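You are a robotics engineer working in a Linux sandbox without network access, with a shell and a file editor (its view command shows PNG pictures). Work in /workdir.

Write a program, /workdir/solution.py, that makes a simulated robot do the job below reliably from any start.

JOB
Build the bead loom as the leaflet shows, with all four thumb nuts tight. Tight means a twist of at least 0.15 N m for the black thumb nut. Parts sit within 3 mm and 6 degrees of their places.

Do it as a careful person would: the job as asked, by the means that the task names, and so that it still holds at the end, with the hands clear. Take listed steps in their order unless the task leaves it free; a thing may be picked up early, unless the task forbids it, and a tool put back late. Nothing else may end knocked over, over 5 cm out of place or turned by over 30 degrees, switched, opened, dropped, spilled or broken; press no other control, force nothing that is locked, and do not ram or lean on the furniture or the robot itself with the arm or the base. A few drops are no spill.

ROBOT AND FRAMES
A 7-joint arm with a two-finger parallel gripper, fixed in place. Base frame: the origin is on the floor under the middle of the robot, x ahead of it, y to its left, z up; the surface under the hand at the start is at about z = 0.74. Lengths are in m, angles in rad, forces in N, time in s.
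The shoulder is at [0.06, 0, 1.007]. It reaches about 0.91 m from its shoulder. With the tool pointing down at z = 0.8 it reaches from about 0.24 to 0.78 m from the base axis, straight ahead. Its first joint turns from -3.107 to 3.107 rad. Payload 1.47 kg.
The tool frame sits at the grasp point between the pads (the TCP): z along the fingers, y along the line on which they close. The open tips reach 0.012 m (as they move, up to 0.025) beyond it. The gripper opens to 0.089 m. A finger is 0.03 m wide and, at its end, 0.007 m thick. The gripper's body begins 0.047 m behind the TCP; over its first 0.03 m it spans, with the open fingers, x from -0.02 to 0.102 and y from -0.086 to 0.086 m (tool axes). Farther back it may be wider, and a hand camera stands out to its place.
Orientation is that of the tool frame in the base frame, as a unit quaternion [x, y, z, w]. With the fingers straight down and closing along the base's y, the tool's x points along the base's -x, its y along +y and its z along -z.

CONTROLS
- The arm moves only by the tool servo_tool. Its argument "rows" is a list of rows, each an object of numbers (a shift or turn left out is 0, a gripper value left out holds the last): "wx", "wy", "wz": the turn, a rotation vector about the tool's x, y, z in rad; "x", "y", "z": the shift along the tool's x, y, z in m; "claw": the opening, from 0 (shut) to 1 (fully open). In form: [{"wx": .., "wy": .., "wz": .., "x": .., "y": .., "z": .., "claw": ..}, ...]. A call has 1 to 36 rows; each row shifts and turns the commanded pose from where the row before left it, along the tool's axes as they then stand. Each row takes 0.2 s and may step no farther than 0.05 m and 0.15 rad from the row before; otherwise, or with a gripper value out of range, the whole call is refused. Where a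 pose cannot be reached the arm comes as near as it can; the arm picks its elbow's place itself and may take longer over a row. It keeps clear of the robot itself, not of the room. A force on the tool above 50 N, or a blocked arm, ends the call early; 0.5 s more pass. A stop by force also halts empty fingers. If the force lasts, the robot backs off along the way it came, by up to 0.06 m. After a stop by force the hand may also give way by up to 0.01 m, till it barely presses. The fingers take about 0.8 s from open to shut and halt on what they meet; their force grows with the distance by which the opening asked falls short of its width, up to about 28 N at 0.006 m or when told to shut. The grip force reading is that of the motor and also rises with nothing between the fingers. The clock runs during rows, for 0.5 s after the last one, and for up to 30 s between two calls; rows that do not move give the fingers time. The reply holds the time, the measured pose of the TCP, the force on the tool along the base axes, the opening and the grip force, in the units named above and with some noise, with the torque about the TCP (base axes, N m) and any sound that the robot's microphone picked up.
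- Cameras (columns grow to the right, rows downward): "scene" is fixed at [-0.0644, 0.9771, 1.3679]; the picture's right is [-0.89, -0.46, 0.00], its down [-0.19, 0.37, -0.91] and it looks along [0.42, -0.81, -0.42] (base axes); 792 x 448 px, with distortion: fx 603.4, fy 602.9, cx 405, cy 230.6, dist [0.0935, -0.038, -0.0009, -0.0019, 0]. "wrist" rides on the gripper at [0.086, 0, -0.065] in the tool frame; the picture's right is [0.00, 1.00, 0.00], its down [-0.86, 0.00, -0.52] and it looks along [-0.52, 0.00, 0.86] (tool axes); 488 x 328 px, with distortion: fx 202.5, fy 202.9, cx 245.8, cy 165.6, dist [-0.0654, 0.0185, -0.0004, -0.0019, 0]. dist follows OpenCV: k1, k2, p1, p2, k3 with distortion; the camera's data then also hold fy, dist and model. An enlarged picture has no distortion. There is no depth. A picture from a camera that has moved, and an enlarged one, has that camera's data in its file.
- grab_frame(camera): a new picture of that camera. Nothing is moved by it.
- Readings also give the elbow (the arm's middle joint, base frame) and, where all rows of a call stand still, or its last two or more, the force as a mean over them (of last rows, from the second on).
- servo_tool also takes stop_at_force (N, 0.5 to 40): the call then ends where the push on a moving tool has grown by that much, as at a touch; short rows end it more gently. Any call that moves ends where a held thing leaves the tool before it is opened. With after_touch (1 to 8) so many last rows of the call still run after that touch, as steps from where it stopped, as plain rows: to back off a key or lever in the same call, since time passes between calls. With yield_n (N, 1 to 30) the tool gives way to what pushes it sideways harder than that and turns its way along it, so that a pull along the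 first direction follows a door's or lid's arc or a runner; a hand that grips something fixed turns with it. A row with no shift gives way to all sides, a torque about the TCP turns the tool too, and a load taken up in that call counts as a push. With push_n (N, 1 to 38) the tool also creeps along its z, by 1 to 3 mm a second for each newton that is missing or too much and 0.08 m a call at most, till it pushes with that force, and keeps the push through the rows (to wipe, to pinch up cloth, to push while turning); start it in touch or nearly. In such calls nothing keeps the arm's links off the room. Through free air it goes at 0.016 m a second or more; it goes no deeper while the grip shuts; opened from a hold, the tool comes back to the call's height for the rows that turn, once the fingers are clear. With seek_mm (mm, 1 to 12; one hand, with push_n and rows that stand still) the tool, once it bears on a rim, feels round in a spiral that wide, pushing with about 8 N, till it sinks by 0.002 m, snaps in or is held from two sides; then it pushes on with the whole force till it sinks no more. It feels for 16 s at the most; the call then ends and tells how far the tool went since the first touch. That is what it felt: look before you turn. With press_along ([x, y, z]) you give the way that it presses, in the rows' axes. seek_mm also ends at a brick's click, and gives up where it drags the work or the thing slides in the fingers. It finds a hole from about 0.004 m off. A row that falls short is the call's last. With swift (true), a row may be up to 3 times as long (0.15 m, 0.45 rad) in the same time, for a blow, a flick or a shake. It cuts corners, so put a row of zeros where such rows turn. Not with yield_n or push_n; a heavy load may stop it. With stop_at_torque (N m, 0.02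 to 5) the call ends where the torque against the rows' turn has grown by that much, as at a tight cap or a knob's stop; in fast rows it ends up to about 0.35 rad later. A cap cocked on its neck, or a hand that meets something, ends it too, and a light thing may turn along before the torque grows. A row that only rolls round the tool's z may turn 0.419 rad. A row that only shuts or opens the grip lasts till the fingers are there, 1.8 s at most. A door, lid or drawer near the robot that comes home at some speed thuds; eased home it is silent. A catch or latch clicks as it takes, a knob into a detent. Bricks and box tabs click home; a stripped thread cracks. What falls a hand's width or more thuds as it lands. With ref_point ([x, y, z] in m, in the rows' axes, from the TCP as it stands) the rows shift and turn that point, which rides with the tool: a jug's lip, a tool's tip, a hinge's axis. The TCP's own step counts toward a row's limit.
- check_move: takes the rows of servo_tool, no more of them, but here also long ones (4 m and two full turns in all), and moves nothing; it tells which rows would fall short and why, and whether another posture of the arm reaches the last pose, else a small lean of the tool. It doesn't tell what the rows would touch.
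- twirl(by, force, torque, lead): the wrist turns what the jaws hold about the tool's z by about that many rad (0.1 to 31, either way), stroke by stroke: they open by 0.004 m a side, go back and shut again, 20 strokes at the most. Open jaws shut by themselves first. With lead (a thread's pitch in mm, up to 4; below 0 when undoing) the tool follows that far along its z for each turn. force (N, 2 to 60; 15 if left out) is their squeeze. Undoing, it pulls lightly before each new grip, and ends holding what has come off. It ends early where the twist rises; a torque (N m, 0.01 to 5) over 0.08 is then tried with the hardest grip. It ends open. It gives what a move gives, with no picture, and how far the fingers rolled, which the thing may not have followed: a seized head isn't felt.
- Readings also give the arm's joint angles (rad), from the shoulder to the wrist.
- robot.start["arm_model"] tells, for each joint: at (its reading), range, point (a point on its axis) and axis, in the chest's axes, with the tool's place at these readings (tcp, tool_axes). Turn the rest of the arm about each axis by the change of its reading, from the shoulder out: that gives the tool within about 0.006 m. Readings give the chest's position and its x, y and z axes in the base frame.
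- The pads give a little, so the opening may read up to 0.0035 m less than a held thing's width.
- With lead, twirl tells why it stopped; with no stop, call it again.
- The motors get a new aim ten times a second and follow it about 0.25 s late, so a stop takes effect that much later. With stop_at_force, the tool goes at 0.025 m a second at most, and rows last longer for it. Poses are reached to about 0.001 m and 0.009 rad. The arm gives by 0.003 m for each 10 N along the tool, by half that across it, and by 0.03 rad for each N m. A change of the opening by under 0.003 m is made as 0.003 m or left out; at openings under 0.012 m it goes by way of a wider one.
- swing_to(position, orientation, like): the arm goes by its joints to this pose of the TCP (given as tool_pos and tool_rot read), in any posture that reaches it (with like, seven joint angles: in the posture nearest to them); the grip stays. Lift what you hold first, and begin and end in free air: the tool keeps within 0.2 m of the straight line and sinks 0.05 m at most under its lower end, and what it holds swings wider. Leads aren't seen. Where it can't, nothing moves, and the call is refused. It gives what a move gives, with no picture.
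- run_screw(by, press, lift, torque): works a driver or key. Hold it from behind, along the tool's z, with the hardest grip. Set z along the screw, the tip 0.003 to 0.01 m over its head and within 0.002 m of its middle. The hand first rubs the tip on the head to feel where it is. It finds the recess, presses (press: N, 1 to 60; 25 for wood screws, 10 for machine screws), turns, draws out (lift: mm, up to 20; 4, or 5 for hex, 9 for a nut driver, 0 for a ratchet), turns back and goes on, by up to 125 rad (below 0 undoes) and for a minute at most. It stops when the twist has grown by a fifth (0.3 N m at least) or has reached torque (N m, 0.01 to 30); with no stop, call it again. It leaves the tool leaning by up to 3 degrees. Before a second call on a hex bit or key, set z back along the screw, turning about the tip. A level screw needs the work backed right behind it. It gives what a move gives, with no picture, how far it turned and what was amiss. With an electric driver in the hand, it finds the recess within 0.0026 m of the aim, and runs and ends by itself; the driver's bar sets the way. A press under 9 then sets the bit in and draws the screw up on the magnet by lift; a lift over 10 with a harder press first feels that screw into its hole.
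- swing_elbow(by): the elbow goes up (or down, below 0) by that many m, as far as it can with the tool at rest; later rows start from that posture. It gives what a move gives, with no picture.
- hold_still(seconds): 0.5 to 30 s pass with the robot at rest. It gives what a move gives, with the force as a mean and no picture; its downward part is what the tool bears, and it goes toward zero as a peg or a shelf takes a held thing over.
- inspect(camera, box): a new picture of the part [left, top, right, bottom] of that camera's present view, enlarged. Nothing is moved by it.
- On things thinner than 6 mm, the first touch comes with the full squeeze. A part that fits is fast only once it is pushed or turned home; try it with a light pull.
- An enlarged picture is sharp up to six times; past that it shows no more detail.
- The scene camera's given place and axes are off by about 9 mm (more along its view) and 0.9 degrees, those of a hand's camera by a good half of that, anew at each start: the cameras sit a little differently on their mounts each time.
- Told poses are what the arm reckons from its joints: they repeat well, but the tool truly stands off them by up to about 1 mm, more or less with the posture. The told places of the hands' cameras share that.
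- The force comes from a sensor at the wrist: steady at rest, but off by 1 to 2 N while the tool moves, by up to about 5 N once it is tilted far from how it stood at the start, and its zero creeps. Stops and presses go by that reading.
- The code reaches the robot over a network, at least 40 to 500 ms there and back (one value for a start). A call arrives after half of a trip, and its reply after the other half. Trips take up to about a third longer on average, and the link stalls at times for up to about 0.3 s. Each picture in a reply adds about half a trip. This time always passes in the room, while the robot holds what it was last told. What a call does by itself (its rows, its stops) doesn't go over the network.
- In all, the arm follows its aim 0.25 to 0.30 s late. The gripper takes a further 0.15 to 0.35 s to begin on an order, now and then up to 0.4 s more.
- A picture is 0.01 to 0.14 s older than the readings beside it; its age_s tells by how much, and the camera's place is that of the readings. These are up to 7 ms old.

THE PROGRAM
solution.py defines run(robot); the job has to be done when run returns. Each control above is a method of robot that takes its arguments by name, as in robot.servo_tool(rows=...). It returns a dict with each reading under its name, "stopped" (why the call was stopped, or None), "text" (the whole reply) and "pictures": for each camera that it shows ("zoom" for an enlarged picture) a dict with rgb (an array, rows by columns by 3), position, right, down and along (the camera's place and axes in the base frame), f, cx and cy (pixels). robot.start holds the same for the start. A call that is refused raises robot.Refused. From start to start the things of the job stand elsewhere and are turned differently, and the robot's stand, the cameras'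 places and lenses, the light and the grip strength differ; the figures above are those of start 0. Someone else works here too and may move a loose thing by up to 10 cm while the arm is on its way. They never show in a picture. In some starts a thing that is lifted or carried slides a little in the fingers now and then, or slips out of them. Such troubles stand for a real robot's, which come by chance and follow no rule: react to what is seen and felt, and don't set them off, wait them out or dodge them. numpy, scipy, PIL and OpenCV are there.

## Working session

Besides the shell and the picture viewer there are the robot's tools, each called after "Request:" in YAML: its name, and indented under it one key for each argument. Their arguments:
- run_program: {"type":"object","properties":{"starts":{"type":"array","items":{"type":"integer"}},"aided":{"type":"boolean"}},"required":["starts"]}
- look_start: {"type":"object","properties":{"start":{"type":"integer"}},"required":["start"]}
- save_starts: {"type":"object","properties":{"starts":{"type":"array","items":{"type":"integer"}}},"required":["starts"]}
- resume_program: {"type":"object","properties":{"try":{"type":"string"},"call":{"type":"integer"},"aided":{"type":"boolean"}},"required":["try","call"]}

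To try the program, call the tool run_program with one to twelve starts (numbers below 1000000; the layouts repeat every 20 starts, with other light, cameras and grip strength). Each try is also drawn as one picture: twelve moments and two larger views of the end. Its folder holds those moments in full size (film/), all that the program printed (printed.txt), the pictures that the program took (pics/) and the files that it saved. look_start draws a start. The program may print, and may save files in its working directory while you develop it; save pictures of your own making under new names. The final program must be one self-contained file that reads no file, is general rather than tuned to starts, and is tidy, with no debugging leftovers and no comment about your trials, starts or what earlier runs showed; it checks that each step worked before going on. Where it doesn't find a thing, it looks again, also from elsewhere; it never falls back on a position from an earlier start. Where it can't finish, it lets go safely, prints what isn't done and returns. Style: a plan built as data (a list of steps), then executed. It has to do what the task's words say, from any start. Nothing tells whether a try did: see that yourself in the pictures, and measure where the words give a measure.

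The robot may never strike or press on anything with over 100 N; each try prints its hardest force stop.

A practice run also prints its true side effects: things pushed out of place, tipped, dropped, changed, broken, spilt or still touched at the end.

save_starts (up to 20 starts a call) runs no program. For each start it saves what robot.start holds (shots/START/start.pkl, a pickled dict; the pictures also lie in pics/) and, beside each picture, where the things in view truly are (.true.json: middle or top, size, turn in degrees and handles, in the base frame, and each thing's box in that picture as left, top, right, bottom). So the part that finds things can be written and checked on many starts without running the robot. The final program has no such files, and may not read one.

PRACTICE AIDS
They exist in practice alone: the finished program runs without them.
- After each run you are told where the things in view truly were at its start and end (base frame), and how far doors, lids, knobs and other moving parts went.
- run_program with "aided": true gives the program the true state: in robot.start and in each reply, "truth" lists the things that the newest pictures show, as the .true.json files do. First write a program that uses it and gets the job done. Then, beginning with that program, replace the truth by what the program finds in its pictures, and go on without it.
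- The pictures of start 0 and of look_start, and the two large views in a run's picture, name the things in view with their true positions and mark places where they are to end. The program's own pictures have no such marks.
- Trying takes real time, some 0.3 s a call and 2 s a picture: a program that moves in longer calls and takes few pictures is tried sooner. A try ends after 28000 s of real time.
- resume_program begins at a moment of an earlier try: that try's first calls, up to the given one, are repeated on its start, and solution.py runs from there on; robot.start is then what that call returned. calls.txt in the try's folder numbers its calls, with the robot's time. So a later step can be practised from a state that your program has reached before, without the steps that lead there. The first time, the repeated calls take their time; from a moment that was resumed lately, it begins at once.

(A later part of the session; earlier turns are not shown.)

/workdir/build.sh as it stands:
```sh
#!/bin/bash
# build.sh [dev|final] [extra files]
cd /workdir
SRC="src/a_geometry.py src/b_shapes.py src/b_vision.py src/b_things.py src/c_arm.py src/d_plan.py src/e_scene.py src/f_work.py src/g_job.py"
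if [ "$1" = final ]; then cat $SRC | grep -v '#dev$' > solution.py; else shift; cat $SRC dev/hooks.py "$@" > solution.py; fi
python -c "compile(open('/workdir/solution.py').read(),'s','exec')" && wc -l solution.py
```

```bash
cd /workdir && cat src/f_work.py src/c_arm.py
```

```text
# ---------------------------------------------------------------- moving and looking

BED_VIEWS = [(-0.06, -1.9, 0.25), (0.04, -1.3, 0.65), (0.0, 0.0, -0.25), (-0.04, 1.3, 0.65), (0.06, 1.9, 0.25)]
HOME_HEIGHT = 1.04
SEARCH_VIEWS = [(-1.3, 0.5), (0.0, 0.1), (1.3, 0.5)]
CLOSE_VIEWS = [(1.4, 0.6), (0.0, 0.4), (-1.4, 0.6)]


class Mishap(Exception):
    """Something went wrong that another try may mend; near is the place to look at."""

    def __init__(self, what, near=None):
        super().__init__(what)
        self.near = near


class Unfinished(Exception):
    """The job cannot be finished."""


class Worker:
    """Moves the hand about above the table, keeps track of what it holds, and looks at things."""

    def __init__(self, robot):
        self.robot, self.arm, self.scene = robot, Arm(robot), Scene()
        self.planner = Planner(self.arm)
        self.lens = View(robot.start["pictures"]["wrist"])
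        self.lens.camera = inv(self.arm.pose) @ self.lens.told
        self.load = self.hold = self.width = None

    def obstacles(self):
        return self.scene.things(self.load)

    def bulk(self, opening=0.0):
        """Points on the hand and on its load, in the tool's frame."""
        hand = hand_shape(round(max(self.arm.opening, opening), 3)).corners
        return np.vstack([hand, apply(self.hold, self.load.shape.skin)]) if self.load else hand

    def check_load(self, stopped=None):
        if self.load is None:
            return
        if abs(self.arm.opening - self.width + MM) > 3.5 * MM or "left the tool" in (stopped or ""):
            part, self.load = self.load, None
            self.scene.parts.remove(part)
            raise Mishap(f"the {part.kind.name} is not in the fingers", apply(self.arm.pose @ self.hold, part.shape.middle))
        self.load.pose = self.arm.pose @ self.hold

    def go(self, path, **options):
        """Follows a path through free air."""
        stopped = self.arm.follow(path, **options)
        if stopped: note("  STOP", stopped, self.arm.pose[:3, 3], self.arm.joints, self.arm.opening, self.arm.reply["contact_force"])  #dev
        self.check_load(stopped)
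        if stopped:
            raise Mishap(stopped, self.arm.pose[:3, 3])

    def rise(self):
        """Goes straight up until the hand and its load clear everything."""
        T = lifted(self.arm.aim, self.bulk(), safe_height(self.obstacles()))
        if T[2, 3] > self.arm.aim[2, 3] + 3 * MM:
            self.go([shifted(self.arm.aim, 3 * MM * Z), T], step=0.015)

    def travel(self, T, opening=None):
        """Goes to T, or to the place above it that clears everything, over all that stands on the table."""
        self.rise()
        things, bulk = self.obstacles(), self.bulk(opening or 0.0)
        hand = hand_shape(round(max(self.arm.opening, opening or 0.0), 3))
        end = lifted(T, bulk, safe_height(things))
        if not self.planner.reachable(end, 0):
            raise Mishap("the place is out of reach")
        path = self.planner.route(end, hand, bulk, things)
        self.go(path, step=0.024 if self.load else 0.048, opening=opening)
        if self.load is None:
            self.arm.square_up()

    def go_home(self):
        """Swings the empty hand, from high up, to a place over the middle of the table."""
        arm = self.arm
        arm.follow([shifted(arm.aim, max(0.0, HOME_HEIGHT - arm.aim[2, 3]) * Z)], step=0.024)
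        home = arm.from_polar([arm.bearing(self.scene.frame()[:3, 3]), 0.38, HOME_HEIGHT, 0, 0, 0])
        arm.swing(home, arm.posture(home))

    def lower(self, T, slow_at=(), force=4.0):
        """Goes down to T, in short rows near the given heights above it; tells whether it touched something."""
        heights = [self.arm.aim[2, 3] - T[2, 3]]
        while heights[-1] > 0:
            near = any(-3.5 * MM < heights[-1] - height < 7 * MM for height in slow_at)
            heights.append(max(0.0, heights[-1] - (1.5 if near else 5) * MM))
        stopped = self.arm.follow([shifted(T, height * Z) for height in heights], stop_at_force=force)
        self.check_load(stopped)
        return stopped is not None

    def snap(self, points=None, zoom=1.55):
        """A picture by the hand's camera: enlarged round these points, or of the part above the fingers."""
        size = self.lens.size
        middle = size * (0.5, 0.0)
        if points is not None:
            pixels = self.lens.project(apply(inv(self.arm.pose), points))
            middle = (pixels.min(0) + pixels.max(0)) / 2
            zoom = np.clip(min(size / (np.ptp(pixels, axis=0) + 40)), 1, zoom)
        corner = np.clip(middle - size / zoom / 2, 0, size - size / zoom)
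        reply = self.robot.inspect(camera="wrist", box=[*map(float, corner), *map(float, corner + size / zoom)])
        fingers = Thing(Kind("hand", hand_shape(round(self.arm.opening, 3), whole=False)), self.arm.pose)
        return View(reply["pictures"]["zoom"], self.scene.mount, self.scene.cast, [fingers])

    def overview(self):
        height, width = self.robot.start["pictures"]["scene"]["rgb"].shape[:2]
        return View(self.robot.inspect(camera="scene", box=[0, 0, width, height])["pictures"]["zoom"])

    def look_at(self, target, roll, slant, radius=None):
        """A list with a wide view of the target, or a close one of this radius; empty if the arm cannot get there."""
        T = self.planner.viewpoint(target, self.obstacles(), roll, slant, 0.22 if radius else 0.29, [self.bulk()])
        if T is None:
            note("no viewpoint", target, roll, slant)  #dev
            return []
        self.travel(T, None if self.load else FULL_OPENING)
        return [self.snap(target + radius * np.vstack([np.eye(3), -np.eye(3)]), 2.6) if radius else self.snap()]

    def look_round(self, target, angles=SEARCH_VIEWS, radius=None):
        return [view for roll, slant in angles for view in self.look_at(target, roll, slant, radius)]

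    def bed_stops(self):
        """Targets, rolls and slants for views of the bed from all round."""
        left = self.scene.frame()[:3, 1]
        return [(apply(self.scene.bed.pose, BED_TOP / 2 * Z) + shift * left, *angles) for shift, *angles in BED_VIEWS]

    def find_bed(self):
        if not self.scene.relocate_bed(self.look_round(self.scene.bed.middle)):
            raise Mishap("the bed cannot be made out")

    def tour(self, roll=0.0, slant=0.15):
        """Views of both trays, of the table between them and of the bed from all round."""
        away, left, _, middle = self.scene.frame()[:3].T
        first, second = sorted((tray.middle for tray in self.scene.trays), key=lambda point: -point @ left)
        half = [(first + 0.05 * away, roll, slant), (first - 0.06 * away, roll, slant),
                (middle - 0.09 * away + 0.09 * left, roll, slant)]
        rest = [(middle - 0.09 * away - 0.09 * left, roll, slant), (second - 0.06 * away, roll, slant),
                (second + 0.05 * away, roll, slant)]
        return [view for stop in half + self.bed_stops() + rest for view in self.look_at(*stop)]

    def survey(self):
        """Finds the fixtures, calibrates the hand's camera on the bed, and finds the parts."""
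        scene = self.scene
        for roll in (0.0, 0.6, -0.6):
            if not scene.sketch(self.overview()):
                continue
            self.go_home()
            views = self.tour(roll)
            if scene.calibrate(views):
                scene.find_laid_out(views)
                show("survey", views, scene.things(), scene.things())  #dev
                return self.tell_reels_apart()
        raise Unfinished("the bed, the trays and the leaflet cannot be made out")

    def tell_reels_apart(self):
        """Looks at each reel from the side, where its thread shows."""
        for reel in self.scene.loose(REEL):
            views = self.look_at(reel.middle, 1.0, 0.7, 2 * reel.shape.radius)
            note("  red", reel.redness, redness(reel, views, self.scene.things(reel)))  #dev
            reel.redness = max(reel.redness, redness(reel, views, self.scene.things(reel)))

    def sweeps(self, near):
        """Sets of wide views with the area that they cover: round a place, if one is given, then everywhere."""
        area = self.scene.area(0.008, beyond=0.1)
        if near is not None:
            yield self.look_round(self.scene.on_floor(near)), area[np.linalg.norm((area - near)[:, :2], axis=1) < 0.22]
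        for angles in SEARCH_VIEWS:
            yield self.tour(*angles), area

    def check_suspects(self, kind, views, area, checked):
        """Looks closely at the places where the views seem to show a missing part, save those already checked."""
        scene = self.scene
        for score, suspect in scene.suspects(kind, views, area)[:6]:
            known = scene.parts + [part for _, part in checked]
            new = all(part.kind is not kind or norm(part.middle - suspect.middle) > 0.015 for part in known)
            if new and score > LIKELY / 2 and kind in scene.lacking():
                close = self.look_round(suspect.middle, CLOSE_VIEWS, 1.2 * kind.shape.radius)
                close += nearest_views(views, suspect.middle, 3 - len(close))
                scene.track_bed(close, scene.on_floor(suspect.middle))
                checked.append(scene.identify(suspect, close))
                note("  suspect", kind.name, score, suspect.middle / MM, checked[-1][0])  #dev
                show("close", close, [checked[-1][1]], scene.things())  #dev
                scene.adopt(checked[-1:], LIKELY)

    def search(self, wanted, near=None):
        """Looks round a place where something went wrong, and on till all parts of the wanted kind are known."""
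        scene, checked = self.scene, []
        for views, area in self.sweeps(near) if near is not None or wanted in scene.lacking() else ():
            scene.relocate_bed(views)
            scene.drop_missing(views, area)
            for kind in scene.lacking():
                self.check_suspects(kind, views, area, checked)
            show("search", views, scene.things(), scene.things())  #dev
            if wanted not in scene.lacking():
                return
        if not scene.loose(wanted):
            scene.adopt([(score, part) for score, part in checked if part.kind is wanted], LIKELY / 2)

    def find_anew(self, part):
        self.scene.parts.remove(part)
        self.search(part.kind, part.middle)


# ---------------------------------------------------------------- the arm

FULL_OPENING = 0.089
LEAST_ELBOW_BEND, LEAST_WRIST_BEND = 0.5, 0.3
MOST_FOREARM_TWIST = 1.6
CAMERA_OUTWARD = np.diag([1.0, -1.0, -1.0])


class Arm:
    """Moves the tool to poses in the base frame and keeps the latest readings."""

    def __init__(self, robot):
        self.robot = robot
        self.model = {key: np.array(value) for key, value in robot.start["arm_model"].items()}
        self.chest = pose(robot.start["chest position"], np.array(robot.start["chest axes"]).T)
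        self.shoulder = apply(self.chest, self.model["point"][0])
        self.read(robot.start)
        self.aim = self.pose

    def read(self, reply):
        self.reply = reply  #dev
        self.pose = pose(reply["tool_pos"], Rotation.from_quat(reply["tool_rot"]).as_matrix())
        self.opening = reply["opening"]
        self.joints = np.array(reply["joint angles"])
        return reply["stopped"]

    def forward(self, joints):
        """The tool's pose at these joint angles, and its Jacobian."""
        T, points, axes = self.chest, [], []
        for point, axis, angle in zip(self.model["point"], self.model["axis"], joints - self.model["at"]):
            points.append(apply(T, point))
            axes.append(T[:3, :3] @ axis)
            step = pose(turn=axis * angle)
            T = T @ shifted(step, point - step[:3, :3] @ point)
        T = T @ pose(self.model["tcp"], self.model["tool_axes"].T)
        return T, np.hstack([np.cross(axes, T[:3, 3] - points), axes]).T

    def posture(self, T, twist=0.0):
        """Joint angles that reach T with the elbow up and the upper arm twisted like this, or None."""
        bearing, _, _, _, _, roll = self.polar(T)
        joints = np.array([bearing, 0.3, twist, 1.7, 0.0, 1.1, roll])
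        free = [0, 1, 3, 4, 5, 6]
        for _ in range(14):
            now, jacobian = self.forward(joints)
            error = np.r_[T[:3, 3] - now[:3, 3], rotvec(T @ inv(now))]
            if norm(error) < 1e-3:
                low, high = self.model["range"].T
                within = np.all((joints > low + 0.05) & (joints < high - 0.05)) and abs(joints[4]) < MOST_FOREARM_TWIST
                return joints if within and joints[3] > LEAST_ELBOW_BEND and joints[5] > LEAST_WRIST_BEND else None
            J = jacobian[:, free]
            step = np.linalg.solve(J.T @ J + 1e-5 * np.eye(6), J.T @ error)
            joints[free] += step * min(1, 0.6 / norm(step))
        return None

    def bearing(self, points):
        return np.arctan2(points[..., 1] - self.shoulder[1], points[..., 0] - self.shoulder[0])

    def roll(self, T):
        """How far the camera is turned from pointing away from the robot, for one pose or many."""
        return wrap(self.bearing(T[..., :3, 3]) - np.arctan2(T[..., 1, 0] + T[..., 0, 1], T[..., 0, 0] - T[..., 1, 1]))

    def polar(self, T, roll_near=0.0):
        """T as bearing, reach and height about the shoulder, lean of the tool (two numbers) and roll."""
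        bearing = self.bearing(T[:3, 3])
        lean = turn_between(-Z, (flat(0, 0, 0, -bearing) @ T)[:3, 2])
        return np.array([bearing, norm((T[:3, 3] - self.shoulder)[:2]), T[2, 3], *lean[:2],
                         roll_near + wrap(self.roll(T) - roll_near)])

    def from_polar(self, values):
        bearing, reach, height, lean_x, lean_y, roll = values
        return (flat(*self.shoulder[:2], 0, bearing) @ pose((reach, 0, height), (lean_x, lean_y, 0))
                @ flat(0, 0, 0, -roll) @ pose(turn=CAMERA_OUTWARD))

    def arc(self, a, b):
        """Poses between two polar ones, round the shoulder, which never wind up the wrist."""
        length = np.hypot(norm((b - a)[1:3]), abs(b[0] - a[0]) * max(a[1], b[1]))
        count = int(max(length / 0.045, norm(b[3:5] - a[3:5]) / 0.13, abs(b[5] - a[5]) / 0.13)) + 1
        return [self.from_polar(a + (b - a) * (i + 1) / count) for i in range(count)]

    def follow(self, path, step=0.048, opening=None, trust=0.25, **options):
        """Goes through the poses of path in straight rows; returns why it stopped early, or None.

        trust: how much of the error that is left at the end the next move makes up for.
        """
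        poses = [self.aim]
        for T in path:
            start = poses[-1]
            shift, turn = T[:3, 3] - start[:3, 3], rotvec(inv(start) @ T)
            count = int(max(norm(shift) / step, norm(turn) / 0.148)) + 1
            poses += [shifted(start @ pose(turn=turn * i / count), shift * i / count) for i in range(1, count + 1)]
        poses.append(poses[-1])
        for first in range(0, len(poses) - 1, 36):
            part = poses[first:first + 37]
            rows = [self.row(inv(a) @ b, opening) for a, b in zip(part, part[1:])]
            stopped = self.read(self.robot.servo_tool(rows=rows, **options))
            error = inv(part[-1]) @ self.pose
            if stopped or norm(error[:3, 3]) > 6 * MM:
                self.aim = self.pose
                return stopped or "the arm fell short"
        self.aim = poses[-1] @ pose(trust * error[:3, 3], trust * rotvec(error))
        return None

    @staticmethod
    def row(step, opening):
        row = dict(zip(("x", "y", "z", "wx", "wy", "wz"), map(float, (*step[:3, 3], *rotvec(step)))))
        if opening is not None:
            row["claw"] = float(np.clip(opening / FULL_OPENING, 0, 1))
        return row

    def grip(self, opening):
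        self.read(self.robot.servo_tool(rows=[{"claw": float(np.clip(opening / FULL_OPENING, 0, 1))}]))

    def drag(self, shift):
        """Bears down lightly on what is under the fingertips and draws it along."""
        count = round(norm(shift) / (2.5 * MM))
        rows = [{"z": 0.0}] * 5 + [self.row(pose(self.pose[:3, :3].T @ shift / count), None)] * count
        self.read(self.robot.servo_tool(rows=rows, push_n=5, press_along=(-self.pose[2, :3]).tolist()))
        self.aim = self.pose

    def seek(self):
        """Bears down and feels round in a small spiral until the held part sinks into its guide."""
        down = (-self.pose[2, :3]).tolist()
        stopped = self.read(self.robot.servo_tool(rows=[{"z": 0.0}] * 4, push_n=8, seek_mm=3, press_along=down))
        self.aim = self.pose
        return stopped

    def screw(self, torque):
        """Turns the held nut down its thread; returns why that ended, or None."""
        stopped = self.read(self.robot.twirl(by=31, force=15, torque=torque, lead=1.0))
        self.aim = self.pose
        return stopped

    def swing(self, T, joints):
        """Goes to T by the joints, in the posture nearest to these, if the arm can."""
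        with contextlib.suppress(self.robot.Refused):
            self.read(self.robot.swing_to(position=T[:3, 3].tolist(), like=joints.tolist(),
                                          orientation=Rotation.from_matrix(T[:3, :3]).as_quat().tolist()))
            self.aim = T if norm(self.pose[:3, 3] - T[:3, 3]) < 2 * MM else self.pose

    def square_up(self):
        """Brings the elbow, which drifts aside in long moves, back over the arm in small steps."""
        twist = self.joints[2]
        for rest in np.linspace(twist, 0, int(abs(twist) / 0.45 + 0.4) + 1)[1:]:
            joints = self.posture(self.aim, rest)
            if joints is not None and abs(joints - self.joints).max() < 1.0:
                self.swing(self.aim, joints)

    def tangled(self):
        """Whether the arm has strayed far from the posture that all moves are planned for."""
        joints = self.posture(self.pose)
        return joints is None or abs(joints - self.joints).max() > 1.2
```

```bash
cd /workdir && cat src/e_scene.py
```

```text
# ---------------------------------------------------------------- what stands where

ON_TABLE = (0.01, 0.01, 0.8 * MM, 0.003, 0.003, 0.1)
NUDGED = (3 * MM, 3 * MM, 0.4 * MM, 0.002, 0.002, 0.02)
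IN_PLACE = (0.5 * MM, 0.5 * MM, 0.4 * MM, 0.003, 0.003, 0.01)
AS_SEEN = (5 * MM, 5 * MM, 0.5 * MM, 0.003, 0.003, 0.2)
LEANING = (5 * MM, 5 * MM, 4 * MM, 0.15, 0.15, 0.2)
LIKELY = 0.18


def best_of(scored):
    return max(scored, key=lambda entry: entry[0])


def best_scan(kind, stances, spots, views, step):
    clues = [Clues(view, kind) for view in views]
    return best_of(scan(clues, stances, spot, step) for spot in spots)


def turned(T, angles):
    """T moved to the origin and turned about the vertical by each angle."""
    return [flat(0, 0, 0, angle) @ pose(turn=T[:3, :3]) for angle in angles]


def nearest_views(views, point, count):
    seeing = [view for view in views if view.shows(np.array([point, point + 0.015 * Z])).all()]
    return sorted(seeing, key=lambda view: norm(view.eye - point) / view.focal)[:count]


def nearest_clues(clues, point, count):
    views = nearest_views([clue.view for clue in clues], point, count)
    return [clue for clue in clues if clue.view in views]


def redness(reel, views, others):
    """How red the views show a reel's thread."""
    thread = reel.skin[abs(reel.shape.skin[:, 2] - reel.shape.middle[2]) < 9 * MM]
    return np.percentile(np.concatenate([view.hues_at(thread, [reel, *others])[:, 0] for view in views] + [[0.0]]), 85)


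def misfit(part, seat):
    """How far a part is from the nearest of its equal poses at the seat: aside, above and turned."""
    nearest = min((seat @ turn for turn in part.kind.turns), key=lambda T: norm(part.pose[:3, :3] - T[:3, :3]))
    shift = part.middle - apply(nearest, part.shape.middle)
    spins = len(part.shape.rods) > 0
    angle = norm(turn_between(part.pose[:3, 2], nearest[:3, 2]) if spins else rotvec(inv(nearest) @ part.pose))
    return norm(shift[:2]), shift[2], angle


class Scene:
    """The bed, the fixtures and the parts, as last seen."""

    def __init__(self):
        self.bed = self.leaflet = None
        self.trays, self.parts = [], []
        self.mount, self.cast = np.eye(4), 0.0

    def things(self, *apart_from):
        return [thing for thing in (self.bed, self.leaflet, *self.trays, *self.parts) if thing not in apart_from]

    def around(self, point, *apart_from):
        return [t for t in self.things(*apart_from) if norm((t.middle - point)[:2]) < t.shape.radius + 0.1]

    def loose(self, kind=None):
        return [part for part in self.parts if kind in (part.kind, None) and part.step is None]

    def fitted(self):
        return [part for part in self.parts if part.step]

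    def open_steps(self):
        return [step for step in PLAN if all(part.step is not step for part in self.parts)]

    def lacking(self):
        """The kinds of which not every part is accounted for."""
        return [kind for kind in KINDS
                if sum(part.kind is kind for part in self.parts) < sum(step.kind is kind for step in PLAN)]

    def seat(self, step):
        return self.bed.pose @ step.seat

    def set_bed(self, T):
        for part in self.fitted():
            part.pose = T @ inv(self.bed.pose) @ part.pose
        self.bed.pose = T

    def on_floor(self, point):
        """The place under this point on the table, a tray's felt, a holder or the bed."""
        height = 0.0
        for thing in (self.bed, *self.trays):
            x, y, _ = apply(inv(thing.pose), point)
            for (x0, x1), (y0, y1), (_, top) in thing.shape.blocks:
                if x0 < x < x1 and y0 < y < y1 and min(x1 - x0, y1 - y0) > 0.02:
                    height = max(height, top)
        return np.r_[point[:2], self.bed.pose[2, 3] + height]

    def rests_level(self, part):
        """Whether the part rests squarely on a floor or in a hole."""
        square = misfit(part, part.kind.levelled(part.pose))[2] < 0.03
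        return square and part.skin[:, 2].min() < self.on_floor(part.middle)[2] + 3.5 * MM

    def in_berth(self, part):
        berths = [tray.pose @ part.kind.berth for tray in self.trays if part.kind.berth is not None]
        return any(norm(misfit(part, berth)[:2]) < 4 * MM for berth in berths)

    def strays(self):
        """The loose parts that lie on the bed or reach over it."""
        return [part for part in self.loose()
                if np.any(np.all(abs(apply(inv(self.bed.pose), part.skin)[:, :2]) < BED.shape.blocks[0, :2, 1], axis=1))]

    def frame(self):
        """Midway between the trays, with x away from the robot."""
        a, b = (tray.pose[:3, 3] for tray in self.trays)
        away = np.cross(Z, b - a)
        away *= np.sign(away @ (a + b))
        return flat(*(a + b) / 2, np.arctan2(away[1], away[0]))

    def area(self, spacing, beyond=0.0):
        """Spots all over the trays and the table between them, and so far beyond."""
        frame, width = self.frame(), norm((self.trays[0].pose - self.trays[1].pose)[:3, 3]) / 2 + 0.11 + beyond
        spots = frame[:3, 3] + grid(0.7, spacing)
        x, y, _ = apply(inv(frame), spots).T
        return spots[(x > -0.19) & (x < 0.19 + beyond) & (abs(y) < width)]

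    def free_spots(self, part):
        """Places to set a part down, the roomiest and nearest first; the bare table is not for what may roll."""
        back, lowest = inv(self.frame()), self.bed.pose[2, 3] + (MM if len(part.shape.rods) else -MM)
        spots = [spot for spot in map(self.on_floor, self.area(0.02)) if spot[2] > lowest and apply(back, spot)[0] > -0.11]
        room = np.full(len(spots), np.inf)
        for thing in self.things(part):
            skin = thing.skin[::3]
            for i, spot in enumerate(spots):
                room[i] = np.linalg.norm(skin[skin[:, 2] > spot[2] + 2 * MM] - spot, axis=1).min(initial=room[i])
        feet = [min(self.on_floor(spot + offset)[2] for offset in grid(0.03, 0.03)) > spot[2] - MM for spot in spots]
        chosen = []
        for i in np.argsort(abs(np.linalg.norm(np.array(spots)[:, :2], axis=1) - 0.5) / 5 - np.minimum(room, 0.09)):
            if feet[i] and room[i] > 0.035 and all(norm(spots[i] - spot) > 0.1 for spot in chosen):
                chosen.append(spots[i])
        return chosen

    # ------------------------------------------------------------ the fixtures

    def sketch(self, view):
        """Finds the bed, the trays and the leaflet roughly in one wide view; tells whether all were clear."""
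        spots = [spot + TABLE * Z for spot in grid(1.0, 0.12) if 0.25 < norm(spot) < 0.85 and spot[0] > -0.2]
        score, T = best_scan(BED, BED.stances(0.007), spots, [view], 0.01)
        self.bed, scores = Thing(BED, T), [score - 0.15]
        spots = [spot for spot in spots if 0.15 < norm(spot - T[:3, 3]) < 0.5]
        found = [best_scan(kind, kind.stances(0.014), spots, [view], 0.01) for kind in TRAYS]
        self.trays = [Thing(kind, T) for kind, (_, T) in zip(TRAYS, found)]
        behind = self.frame() @ pose(0.2 * X, np.pi / 6 * Y)
        found.append(best_scan(LEAFLET, turned(behind, np.arange(-7, 8) * 0.04), behind[:3, 3] + grid(0.08, 0.08),
                               [view], 0.007))
        self.leaflet = Thing(LEAFLET, found[-1][1])
        note("sketch", np.array(scores + [score for score, _ in found]))  #dev
        return min(scores + [score for score, _ in found]) > 0.2

    def refine(self, thing, views, steps):
        """Homes in on a large thing in finer and finer steps; returns the share of its edges that were found."""
        for step in steps:
            angles = np.arange(-4, 5) * 1.5 * step / thing.shape.radius
            _, thing.pose = best_scan(thing.kind, turned(thing.pose, angles), [thing.pose[:3, 3]], views, step)
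        guesses = [shifted(thing.pose, offset) for offset in grid(4 * MM, 4 * MM)]
        thing.pose, share = best_fit(thing.shape, guesses, views, (0.01, 0.01, 1e-4, 1e-3, 1e-3, 0.03), enough=0.7)
        return share

    def calibrate(self, views):
        """Fits the bed, and the hand camera's place and colour cast, to views from many sides; tells whether it could."""
        best = 0.0, None, None
        for guess in grid(0.02, 0.02):
            for view in views:
                view.camera = view.told @ pose(turn=guess)
            bed = Thing(BED, self.bed.pose)
            self.refine(bed, nearest_views(views, bed.middle, 4), (0.012, 0.003))
            T, share = fit(BED.shape, bed.pose, views, ON_TABLE, reaches=(14, 10, 8, 5, 3, 2, 2), calibrate=True)
            best = max(best, (share, T, inv(views[0].told) @ views[0].camera), key=lambda entry: entry[0])
            if share > 0.75:
                break
        share, T, self.mount = best
        note("calibrated", share)  #dev
        if share < 0.55:
            return False
        for view in views:
            view.camera = view.told @ self.mount
        top = apply(T, grid(0.06, 0.01) + BED_TOP * Z)
        self.cast = np.median(np.vstack([view.hues_at(top) for view in views]), axis=0) - BED.hues[0]
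        for view in views:
            view.cast = self.cast
        holes = Shape(holes=BED.shape.holes / MM, rods=[(0, 0, 0, 1, 1)])
        T = max((T, T @ flat(0, 0, 0, np.pi)), key=lambda T: fit(holes, T, views, [1e-6] * 6, reaches=(3,))[1])
        for thing in (self.leaflet, *self.trays):
            thing.pose = shifted(thing.pose, T[:3, 3] - self.bed.pose[:3, 3])
        self.bed.pose = T
        self.refine(self.leaflet, views, (0.008, 0.003))
        return all(self.place_tray(tray, nearest_views(views, tray.middle, 3)) for tray in self.trays)

    def place_tray(self, tray, views):
        """Fits a tray, with its holder at the end that shows no felt; tells whether it could."""
        def felt(T):
            top = apply(T, [(0.09, y, 0.017) for y in np.linspace(-0.08, 0.08, 17)])
            return np.mean(np.concatenate([view.tint(tray.kind)[view.pixels(top[view.shows(top)])] for view in views] + [[0.5]]))

        _, T = best_scan(tray.kind, tray.kind.stances(4 * MM), tray.pose[:3, 3] + grid(0.048, 0.048), views, 4 * MM)
        tray.pose = min(T, T @ flat(0, 0, 0, np.pi), key=felt)
        share = self.refine(tray, views, (2 * MM,))
        note("tray", share, felt(T), felt(T @ flat(0, 0, 0, np.pi)))  #dev
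        return share > 0.45

    def track_bed(self, views, near):
        """Follows the bed, which slides easily, in close views round a point on it; tells whether it could."""
        if BED.shape.gap(apply(inv(self.bed.pose), [near]))[0] > 0.02 + near[2] - TABLE:
            return False
        pivot = pose(near)
        guesses = [pose(near + shift, yaw * Z) @ inv(pivot) @ self.bed.pose
                   for yaw in (0, -0.04, 0.04) for shift in grid(6 * MM, 6 * MM)]
        T, share = best_fit(BED.shape, guesses, views, NUDGED, self.parts, pivot, 0.72)
        note("   bed %.2f" % share, (apply(T @ inv(self.bed.pose), near) - near) / MM, np.degrees(rotvec(T @ inv(self.bed.pose))))  #dev
        if share > 0.55:
            self.set_bed(T)
        return share > 0.55

    def relocate_bed(self, views):
        """Measures the bed anew, and seeks it if it has been moved; tells whether it was found."""
        T, share = fit(BED.shape, self.bed.pose, views, ON_TABLE, self.parts)
        if share < 0.62:
            stances = turned(self.bed.pose, np.arange(-12, 13) * 0.05)
            bed = Thing(BED, best_scan(BED, stances, self.bed.pose[:3, 3] + grid(0.084, 0.084), views, 0.007)[1])
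            self.refine(bed, views, (0.002,))
            moved = [Thing(part.kind, bed.pose @ inv(self.bed.pose) @ part.pose) for part in self.fitted()]
            T, share = max((T, share), fit(BED.shape, bed.pose, views, ON_TABLE, moved), key=lambda found: found[1])
        note("  relocate %.2f" % share, (T - self.bed.pose)[:3, 3] / MM, np.degrees(rotvec(T @ inv(self.bed.pose))))  #dev
        if share > 0.5:
            self.set_bed(T)
        return share > 0.5

    # ------------------------------------------------------------ the parts

    def clues(self, kind, views, *apart_from):
        known = self.things(*apart_from)
        covers = [thing for thing in known if thing.kind in (kind, LEAFLET)]
        return [Clues(view, kind, covers, [thing for thing in known if thing not in covers]) for view in views]

    def examine(self, clues, T, spread, bias=0.0, part=None):
        """Fits a part near T, or a twin that is better by the bias; returns how sure that is, and the part."""
        kind = clues[0].kind
        middle = apply(T, kind.shape.middle)
        close, others = nearest_clues(clues, middle, 4), self.around(middle, part)
        if not close:
            return 0.0, Thing(kind, T)
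        T, share = refit(kind, T, [clue.view for clue in close], spread, others, kind.twins, bias)
        seen = Thing(kind, T)
        if kind is REEL:
            seen.redness = redness(seen, [clue.view for clue in clues], others)
        return share * likeness(close, T)[0], seen

    def follow_part(self, part, views):
        """Measures a loose part anew, within about a centimetre of where it was; returns how sure that is."""
        spread = AS_SEEN if self.rests_level(part) else LEANING
        clues = self.clues(part.kind, nearest_views(views, part.middle, 3), part)
        bias = np.inf if len(part.shape.coils) else 0.08
        score, seen = self.examine(clues, part.pose, np.divide(spread, 3), bias, part)
        if self.in_berth(part):
            score += LIKELY / 2
        else:
            _, T = scan(clues, turned(part.pose, np.arange(-3, 4) * 0.1), part.pose[:3, 3], 1.5 * MM)
            moved, found = self.examine(clues, T, spread, bias, part)
            if moved > score + 0.06:
                score, seen = moved, found
        if score > LIKELY:
            part.pose = seen.pose
        return score

    def drop_missing(self, views, area):
        """Forgets the loose parts in the area that the views don't bear out."""
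        for part in self.loose():
            within = np.linalg.norm((area - part.middle)[:, :2], axis=1).min(initial=1.0) < 0.01
            if within and len(nearest_views(views, part.middle, 2)) == 2 and self.follow_part(part, views) < LIKELY:
                note("gone", part.kind.name, part.middle)  #dev
                self.parts.remove(part)

    def adopt(self, found, least):
        """Adds the missing parts among those found, the surest first."""
        for score, part in sorted(found, key=lambda entry: -entry[0]):
            inside = apply(part.pose, part.shape.core)
            taken = any(other.shape.gap(apply(inv(other.pose), inside)).min() < -MM for other in self.parts)
            if score > least and not taken and part.kind in self.lacking():
                note("  adopt", part.kind.name, score, part.middle * 1000, "up", part.pose[2, :3], "red", part.redness)  #dev
                self.parts.append(part)

    def floors(self, spot):
        """The places on the floors round a spot, one for each height that they have."""
        heights = {round(z / (3 * MM)): z for _, _, z in map(self.on_floor, spot + grid(0.018, 0.009))}
        return [np.r_[spot[:2], z] for z in heights.values()]

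    def find_laid_out(self, views):
        """Finds the parts that stand ready on the floors and in their berths."""
        found = []
        for kind in KINDS:
            clues, stances = self.clues(kind, views), kind.stances(3 * MM)
            if kind.berth is not None:
                berths = [self.examine(clues, tray.pose @ kind.berth, IN_PLACE, np.inf) for tray in self.trays]
                found += [(score + LIKELY / 2, part) for score, part in berths]
                continue
            for spot in hot_spots(clues, self.area(0.008) + 0.02 * Z, 40):
                close = nearest_clues(clues, spot, 2)
                score, T = best_of(scan(close, stances, floor, 3 * MM) for floor in self.floors(spot)) if close else (0, None)
                twins = [twin for twin in [np.eye(4), *kind.twins] if twin[2, 2] > 0 and score > 0.3]
                found += [self.examine(clues, T @ twin, AS_SEEN, np.inf) for twin in twins]
        self.adopt(found, LIKELY)

    def guesses(self, clues, spot):
        """Poses in which a part may lie round a spot, level and leaning, each with its likeness and spread."""
        kind, level = clues[0].kind, []
        for rest in range(len(kind.rests)):
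            stances, floors = kind.stances(3 * MM, rest), self.floors(spot)
            perch = spot - apply(stances[0], kind.shape.middle)
            floors += [perch] * int(perch[2] > max(floor[2] for floor in floors) + 6 * MM)
            level += [scan(clues, stances, floor, 3 * MM) for floor in floors]
        level += [(likeness(clues, T)[0], T) for T in self.niches(kind) if norm((apply(T, kind.shape.middle) - spot)[:2]) < 0.03]
        level = sorted(level, key=lambda guess: -guess[0])[:4]
        return [(*guess, AS_SEEN) for guess in level] + [(*settle(clues, T), LEANING) for _, T in level]

    def niches(self, kind):
        """The poses of a part that sticks in its berth or in an open seat, or is caught above that."""
        seats = [shifted(self.seat(step), height * MM * Z) for step in self.open_steps() if step.kind is kind
                 for height in {0, step.thread, *step.rims}]
        return seats + [tray.pose @ kind.berth for tray in self.trays if kind.berth is not None]

    def suspects(self, kind, views, area):
        """Where in the area the views seem to show a part of this kind, the likeliest first."""
        clues = self.clues(kind, views)
        points = np.vstack([area + height * Z for height in (0.008, 0.022, 0.036, 0.05, 0.07)])
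        found = []
        for spot in hot_spots(clues, points, 12):
            close = nearest_clues(clues, spot, 3)
            if close:
                found.append(self.examine(clues, *best_of(self.guesses(close, spot))[1:]))
        found += [self.examine(clues, T, AS_SEEN) for T in self.niches(kind)]
        return sorted(found, key=lambda entry: -entry[0])

    def identify(self, suspect, views):
        """The surest fit of a suspected part in close views, and how sure it is; a level rest is favoured."""
        clues = self.clues(suspect.kind, views)
        guesses = self.guesses(clues, suspect.middle) + [(0, suspect.pose, LEANING)]
        found = [(self.examine(clues, T, spread), spread) for _, T, spread in guesses]
        return best_of((score * (1.0 if spread is AS_SEEN else 0.92), part) for (score, part), spread in found)
```

```bash
cd /workdir && cat src/b_vision.py; cat dev/hooks.py; cat dev/p4.py
```

```text
# ---------------------------------------------------------------- pictures

UNTOLD = 0.3


class View:
    """An undistorted picture, the camera's pose, and the things that stand between it and the room."""

    def __init__(self, picture, mount=np.eye(4), cast=0.0, screens=()):
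        axes = np.array([picture["right"], picture["down"], picture["along"]]).T
        self.told = pose(picture["position"], Rotation.from_matrix(axes).as_matrix())
        self.camera = self.told @ mount
        self.focal, self.middle = picture["f"], np.array([picture["cx"], picture["cy"]])
        self.rgb, self.cast, self.screens = picture["rgb"], cast, screens
        self.size = np.array(self.rgb.shape[1::-1])
        self.image = cv2.GaussianBlur(np.sqrt(self.rgb.astype(np.float32) + 20), (0, 0), 0.8)

    @property
    def eye(self):
        return self.camera[:3, 3]

    @property
    def hue(self):
        """Red and blue over green, as logarithms, less the camera's colour cast."""
        logs = 2 * np.log(self.image)
        return logs[..., [0, 2]] - logs[..., 1:2] - self.cast

    def tint(self, kind):
        """How well each pixel's hue suits this kind of thing (0 to 1); glare tells nothing against it."""
        red, blue = self.hue.transpose(2, 0, 1)
        nearest = np.min([(red - r) ** 2 + (blue - b) ** 2 for r, b in kind.hues], axis=0)
        return np.maximum(np.exp(-0.5 * nearest / kind.hue_spread ** 2), UNTOLD * (self.rgb[..., 1] > 240))

    @cached_property
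    def edginess(self):
        """For each of eight directions, how clear an edge lies across it at each pixel (0 to 255)."""
        smooth = cv2.GaussianBlur(self.image, (0, 0), 0.7)
        dy, dx = np.gradient(smooth, axis=(0, 1)) / np.linalg.norm(smooth, axis=2, keepdims=True)
        a, b = (cv2.GaussianBlur(square.sum(2), (0, 0), 1.2) for square in (dx * dx - dy * dy, 2 * dx * dy))
        power = np.hypot(a, b) + 1e-9
        maps = (np.maximum(a * np.cos(turn) + b * np.sin(turn), 0) / power for turn in np.arange(8) * np.pi / 4)
        return np.array([np.uint8(255 * m ** 2 * power / (power + 0.015 ** 2) + 0.5) for m in maps])

    def covered(self, things, floor):
        """Which pixels show the hand or one of these things, rather than a floor at this height."""
        columns, rows = np.meshgrid(*(np.arange(1.5, length, 4) for length in self.size))
        rays = np.c_[(np.c_[columns.ravel(), rows.ravel()] - self.middle) / self.focal, np.ones(rows.size)] @ self.camera[:3, :3].T
        points = self.eye + rays * ((floor - self.eye[2]) / np.minimum(rays[:, 2], -0.05))[:, None]
        hidden = ~self.shows(points, things, margin=MM).reshape(rows.shape)
        return cv2.resize(hidden.astype(np.float32), tuple(self.size)) > 0.2

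    def project(self, points):
        x, y, depth = self.camera[:3, :3].T @ np.reshape(points - self.eye, (-1, 3)).T
        scale = self.focal / np.maximum(depth, 1e-3)
        return np.c_[x * scale + self.middle[0], y * scale + self.middle[1]].reshape(*np.shape(points)[:-1], 2)

    def pixels(self, points):
        """The rows and columns of these points, kept within the picture."""
        pixels = self.project(points) + 0.5
        return tuple(np.clip(pixels[..., i], 0, self.size[i] - 1).astype(int) for i in (1, 0))

    def frames(self, pixels):
        return np.all((pixels > 1) & (pixels < self.size - 2), axis=-1)

    def shows(self, points, others=(), margin=-MM):
        """Which points are in the picture and behind neither the hand nor the other things."""
        shown = self.frames(self.project(points))
        for thing, grown in [(s, 2 * MM) for s in self.screens] + [(o, margin) for o in others]:
            back = inv(thing.pose)
            shown[shown] = ~thing.shape.hides(apply(back, points[shown]), apply(back, self.eye), grown)
        return shown

    def hues_at(self, points, others=()):
        return self.hue[self.pixels(points[self.shows(points, others)])]

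    def outline(self, shape, T):
        """Points on the shape's visible edges, and the edges' normals in the picture."""
        points, tangents = shape.outline(apply(inv(T), self.eye))
        points = apply(T, points)
        along = unit(self.project(points + 1e-4 * tangents @ T[:3, :3].T) - self.project(points))
        return points, np.c_[-along[:, 1], along[:, 0]]

    def match(self, shape, T, reach, others):
        """Seeks the edges within reach pixels of where the pose T puts them. Offsets are nan where there is none."""
        points, normals = self.outline(shape, T)
        shown = self.shows(points, others)
        points, normals = points[shown], normals[shown]
        if not len(points):
            return points, normals, np.zeros(0)
        steps, along = np.arange(-reach - 2, reach + 3), np.c_[normals[:, 1], -normals[:, 0]]
        across = self.project(points)[:, None] + steps[:, None] * normals[:, None]
        profile = sum(cv2.remap(self.image, (across + side * along[:, None]).astype(np.float32), None,
                                cv2.INTER_LINEAR, borderMode=cv2.BORDER_REPLICATE) for side in (-1.5, 0, 1.5))
        slope = (np.linalg.norm(profile[:, 2:] - profile[:, :-2], axis=2)
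                 / np.linalg.norm(profile, axis=2).mean(1, keepdims=True))
        before, here, after = slope[:, :-2], slope[:, 1:-1], slope[:, 2:]
        merit = (here >= before) * (here > after) * here * np.exp(-0.5 * (steps[2:-2] / (0.6 * reach)) ** 2)
        best = np.arange(len(points)), merit.argmax(1)
        offsets = steps[2:-2][best[1]] + (0.5 * (before - after) / np.minimum(before - 2 * here + after, -1e-9))[best]
        return points, normals, np.where((merit[best] > 0) & (here[best] > 0.025), offsets, np.nan)

    def ripple(self, shape, T):
        """How strongly the brightness flickers along the shape's coils."""
        flicker = 0.0
        for (x0, x1), span, (_, top) in shape.coils:
            for x in (x0, x1):
                line = apply(T, [(x, y, top - 1.5 * MM) for y in spaced(*span, 1.3 * MM)])
                flicker = max(flicker, np.median(abs(np.diff(np.log(self.rgb[self.pixels(line)].sum(1) + 60.0), 2))))
        return flicker

    def gradients(self, points, normals):
        """How many pixels each point moves along its normal for each metre that it moves in the room."""
        local = (points - self.eye) @ self.camera[:3, :3]
        inward = -(normals * local[:, :2]).sum(1) / local[:, 2]
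        return np.c_[normals, inward] * (self.focal / local[:, 2:]) @ self.camera[:3, :3].T


def fit(shape, T, views, spread, others=(), reaches=(10, 6, 4, 3, 2), pivot=None, calibrate=False):
    """Draws the pose T onto the edges in the views; returns it and the share of its edges that were found.

    spread: how far T may be off along and about the axes of the pivot (by default upright, at the shape's middle).
    With calibrate, the camera's place on its mount is fitted too, and the views are corrected.
    """
    spread = np.r_[spread, [8 * MM] * 3 + [0.015] * 3 if calibrate else [1e-9] * 6]
    pivot = pose(apply(T, shape.middle)) if pivot is None else pivot
    axes, moved, share = pivot[:3, :3], np.zeros(12), 0.0
    for reach in reaches:
        rows, offsets = [np.zeros((0, 12))], [np.zeros(0)]
        for view in views:
            points, normals, found = view.match(shape, T, reach, others)
            pull, camera = view.gradients(points, normals), view.camera[:3, :3]
            rows.append(np.hstack([pull @ axes, np.cross(points - pivot[:3, 3], pull) @ axes,
                                   -pull @ camera, -np.cross(points - view.eye, pull) @ camera]))
            offsets.append(found)
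        rows, offsets = np.vstack(rows), np.concatenate(offsets)
        found = ~np.isnan(offsets)
        if found.sum() < 12:
            return T, 0.0
        leeway = np.maximum(1.0, 0.4 * MM * np.linalg.norm(rows[found, :3], axis=1))
        rows, offsets, step = rows[found] * spread, offsets[found], np.zeros(12)
        for scale in np.array([4, 2, 1.4, 1, 1]) * max(0.6, reach / 4):
            weighted = rows.T * min(1, 40 / len(rows)) ** 0.5 / (1 + ((offsets - rows @ step) / scale) ** 2)
            step = np.linalg.solve(weighted @ rows + np.eye(12), weighted @ offsets - moved)
        share = np.sum(abs(offsets - rows @ step) < leeway) / len(found)
        moved += step
        step *= spread
        T = pivot @ pose(step[:3], step[3:6]) @ inv(pivot) @ T
        if calibrate:
            for view in views:
                view.camera = view.camera @ pose(step[6:9], step[9:])
    return T, share


def refit(kind, T, views, spread, others, twins, bias=0.0):
    """The best fit of a part or of one of these twins, which must be better by the bias, and its share of edges."""
    def merit(found):
        return found[1] + np.mean([view.ripple(kind.shape, found[0]) for view in views]) / 2

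    own, *rivals = (fit(kind.shape, T @ twin, views, spread, others, (8, 5, 3, 2)) for twin in [np.eye(4), *twins])
    return max([own] + [rival for rival in rivals if merit(rival) > merit(own) + bias], key=merit)


def best_fit(shape, guesses, views, spread, others=(), pivot=None, enough=0.8):
    """The best of the fits from these guesses; the search ends at one that is good enough."""
    best = guesses[0], 0.0
    for guess in guesses:
        best = max(best, fit(shape, guess, views, spread, others, pivot=pivot), key=lambda found: found[1])
        if best[1] > enough:
            break
    return best


class Clues:
    """The signs of one kind of thing in a view, with nothing told where other things account for the picture.

    covers: things that hide what is behind them; grounds: things whose edges are no sign of anything else.
    """

    def __init__(self, view, kind, covers=(), grounds=()):
        self.view, self.kind = view, kind
        self.scale = view.focal * -view.camera[2, 2] / (view.eye[2] - TABLE)
        self.hidden = view.covered(covers, TABLE)
        lines = self.hidden.astype(np.uint8)
        for thing in grounds:
            points, normals = view.outline(thing.shape, thing.pose)
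            shown = view.frames(view.project(points))
            scales = view.focal / np.linalg.norm(points - view.eye, axis=1)
            for pixel, (x, y), scale in zip(view.project(points)[shown], normals[shown], scales[shown]):
                ends = np.round(pixel + np.outer(ENDS, (y, -x)) * thing.shape.spacing * scale / 2).astype(int)
                cv2.line(lines, *map(tuple, ends.tolist()), 1, round(3 + 2 * MM * scale))
        novel = view.edginess * (lines == 0)
        slack = np.ones((2 * max(1, round(MM * self.scale)) + 1,) * 2)
        self.clearest = novel.max(0)
        self.edges = np.maximum([cv2.dilate(edges, slack) for edges in novel], round(255 * UNTOLD) * lines)
        self.tint = np.where(self.hidden, UNTOLD, view.tint(kind)).astype(np.float32)

    def heat(self, points):
        """How thick edges and the right hue lie round each point, whatever the thing's pose; nan where it is not seen."""
        tint, radius = self.tint * ~self.hidden, 0.45 * self.kind.shape.radius * self.scale
        edges = (self.clearest / 255) ** 3 * cv2.dilate(cv2.GaussianBlur(tint, (0, 0), 1.5), np.ones((7, 7)))
        heat = cv2.GaussianBlur(edges, (0, 0), radius) ** 0.5 * cv2.GaussianBlur(tint, (0, 0), radius / 2) ** 0.2
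        pixels = self.view.pixels(points)
        return np.where(self.view.frames(self.view.project(points)) & ~self.hidden[pixels], heat[pixels], np.nan)

    def signs(self, T, shifts, turns):
        """The edges at points of the outline and the tints within it (rows), for each move of the pose T (columns)."""
        view, shape = self.view, self.kind.shape
        points, normals = view.outline(shape, T)
        shown = np.flatnonzero(view.frames(view.project(points)) & ~self.hidden[view.pixels(points)])
        if len(shown) < min(0.4 * len(points), 0.25 / shape.spacing):
            return np.full((12, len(shifts)), UNTOLD), np.full((3, len(shifts)), UNTOLD)
        shown = shown[::len(shown) // 70 + 1]
        direction = np.round(np.arctan2(normals[shown, 1], normals[shown, 0]) * 8 / np.pi).astype(int) % 8
        points = np.vstack([points[shown], apply(T, shape.core[::2])])[:, None]
        swings = 0 if turns is None else np.cross(turns, points - apply(T, shape.middle))
        rows, columns = view.pixels(points + shifts + swings)
        count = len(shown)
        edges = self.edges[direction[:, None], rows[:count], columns[:count]] / 255
        return edges, self.tint[rows[count:], columns[count:]]


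def likeness(clues, T, shifts=np.zeros((1, 3)), turns=None):
    """How well the clues bear out the pose T, moved by each of the shifts and turned about its middle (0 to 1)."""
    edges, tints = map(np.vstack, zip(*(clue.signs(T, shifts, turns) for clue in clues)))
    return edges.mean(0) * (0.2 + 0.8 * np.sqrt(tints.mean(0)))


def hot_spots(clues, points, count):
    """The points round which the clues lie thickest in all views, well apart."""
    heats = np.array([clue.heat(points) for clue in clues])
    heat = np.nansum(heats, axis=0) / (np.isfinite(heats).sum(0) + 0.5)
    spots = []
    while len(spots) < count and heat.max() > 0:
        spots.append(points[heat.argmax()])
        heat[np.linalg.norm((points - spots[-1])[:, :2], axis=1) < 0.022] = 0
    return spots


def scan(clues, stances, spot, step):
    """The likeness and the pose of the best of the stances within six steps of the spot."""
    shifts, best = grid(6 * step, step), (0.0, shifted(stances[0], spot))
    for stance in stances:
        scores = likeness(clues, shifted(stance, spot), shifts)
        if scores.max() > best[0]:
            best = scores.max(), shifted(stance, spot + shifts[scores.argmax()])
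    return best


def settle(clues, T):
    """The likeness and the pose of the best fit round T, found by random moves that grow smaller."""
    moves = np.random.default_rng(0).normal(size=(7, 300, 6)) * (2 * MM, 2 * MM, 3 * MM, 0.1, 0.1, 0.06)
    for tries in moves * np.linspace(1.3, 0.25, 7)[:, None, None]:
        move = tries[np.argsort(-likeness(clues, T, tries[:, :3], tries[:, 3:]))[:6]].mean(0)
        middle = apply(T, clues[0].kind.shape.middle)
        T = pose(middle + move[:3], move[3:]) @ pose(-middle) @ T
    return likeness(clues, T)[0], T


# dev hooks
import time as _time
np.set_printoptions(precision=2, suppress=True, linewidth=200)
_LOG = open("log.txt", "w")
_IMS = []
def note(*a):
    print(*[np.round(x, 3) if isinstance(x, (float, np.floating)) else x for x in a], file=_LOG, flush=True)
def _overlay(v, bodies, others=()):
    im = v.rgb.copy()
    for b in bodies:
        P, n = v.outline(b.shape, b.pose); P = P[v.shows(P, [o for o in others if o is not b])]
        im[v.pixels(P)] = (0, 255, 255)
    return im
def show(tag, views, bodies, others=()):
    for v in views:
        _IMS.append(0)
        cv2.imwrite(f"v{len(_IMS):03d}_{tag}.jpg", _overlay(v, bodies, others)[..., ::-1], [cv2.IMWRITE_JPEG_QUALITY, 92])
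import pickle as _pickle
def _state(s): return dict(mount=s.mount, cast=s.cast, bed=s.bed.pose, leaflet=s.leaflet.pose, trays=[t.pose for t in s.trays],
                           parts=[(p.kind.name, p.pose, p.step.name if p.step else None) for p in s.parts])
_choose = Job.choose
def _choose2(self, step):
    _pickle.dump(dict(state=_state(self.scene), step=step.name), open("s%05d.pkl" % self.arm.reply["time_s"], "wb"))
    return _choose(self, step)
Job.choose = _choose2
_note = note
def note(*a): _note("%03d" % len(_IMS) if not str(a[0]).startswith("==") else a[0], *(a if not str(a[0]).startswith("==") else a[1:]))
# planner chains from saved states: python dev/p4.py runs/DIR/sNNNNN.pkl ...
import os
os.environ['SRC']='a_geometry b_shapes b_vision b_things c_arm d_plan e_scene f_work g_job'
exec(open('/workdir/dev/dr.py').read())
def show(*a): pass
from multiprocessing import Pool
class R:
    class Refused(Exception): pass
    def __init__(s,k): s.start=pickle.load(open(f'/workdir/shots/{k}/start.pkl','rb'))
def setup(f):
    d=pickle.load(open(f,'rb'));j=Job(R(int(f.split('start')[1].split('/')[0])%20));j.scene=mkscene(d['state'])
    return j,next(s for s in PLAN if s.name==d['step'])
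def chain(j,step,name):
    sc=j.scene;t=time.time();out=[]
    for n in range(8):
        part,m,final=j.choose(step)
        r=part.kind.rest_of(part.pose)
        if m is None:
            e=j.planner.tug(part,sc)
            if not e: out.append('r%d NONE'%r);break
            out.append('%s %s %s'%('drag' if e.on_top else 'push',np.round(sc.frame()[:3,:3].T@e.shift/MM)[:2],np.round(j.arm.polar(e.start)[3:],1)));part.pose=shifted(part.pose,e.shift);continue
        a,b=(np.degrees(np.arccos(-(T@m.grip.pose)[2,2])) for T in (m.pick.pose,m.place.pose))
        out.append('%s r%d w%.0f %.1f/%.1f/%.1f %.0f>%.0f'%(part.kind.name[:3],r,m.grip.width/MM,m.grip.cost,m.pick.cost,m.place.cost,a,b))
        if final: break
        part.pose=m.place.pose if part.kind.rest_of(m.place.pose) or part.kind not in (NUT,REEL) else pose(m.place.pose[:3,3])@part.kind.resting(0*X)
    else: out.append('LOOP')
    print(name,step.name,' | '.join(out),'%.0fs'%(time.time()-t),flush=True)
def one(f): chain(*setup(f),f.split('start')[1][:-4])
if __name__=='__main__' and 'p4' in sys.argv[0]:
    with Pool(2) as p: p.map(one,sys.argv[1:],1)
```

```bash
cd /workdir && cp -r src dev/src_v5 && ./build.sh dev && python dev/lint.py | tail -5
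```

```text
2018 solution.py
attr? swing_to 802
attr? Refused 1985
attr? inspect 1561
unused ['run']
long [104, 265, 416, 534, 572, 599, 660, 869, 931, 934, 936, 1083, 1084, 1215, 1234, 1274, 1307, 1412, 1425, 1499, 1664, 1808, 1841, 1856, 2008, 2010, 2018]
```

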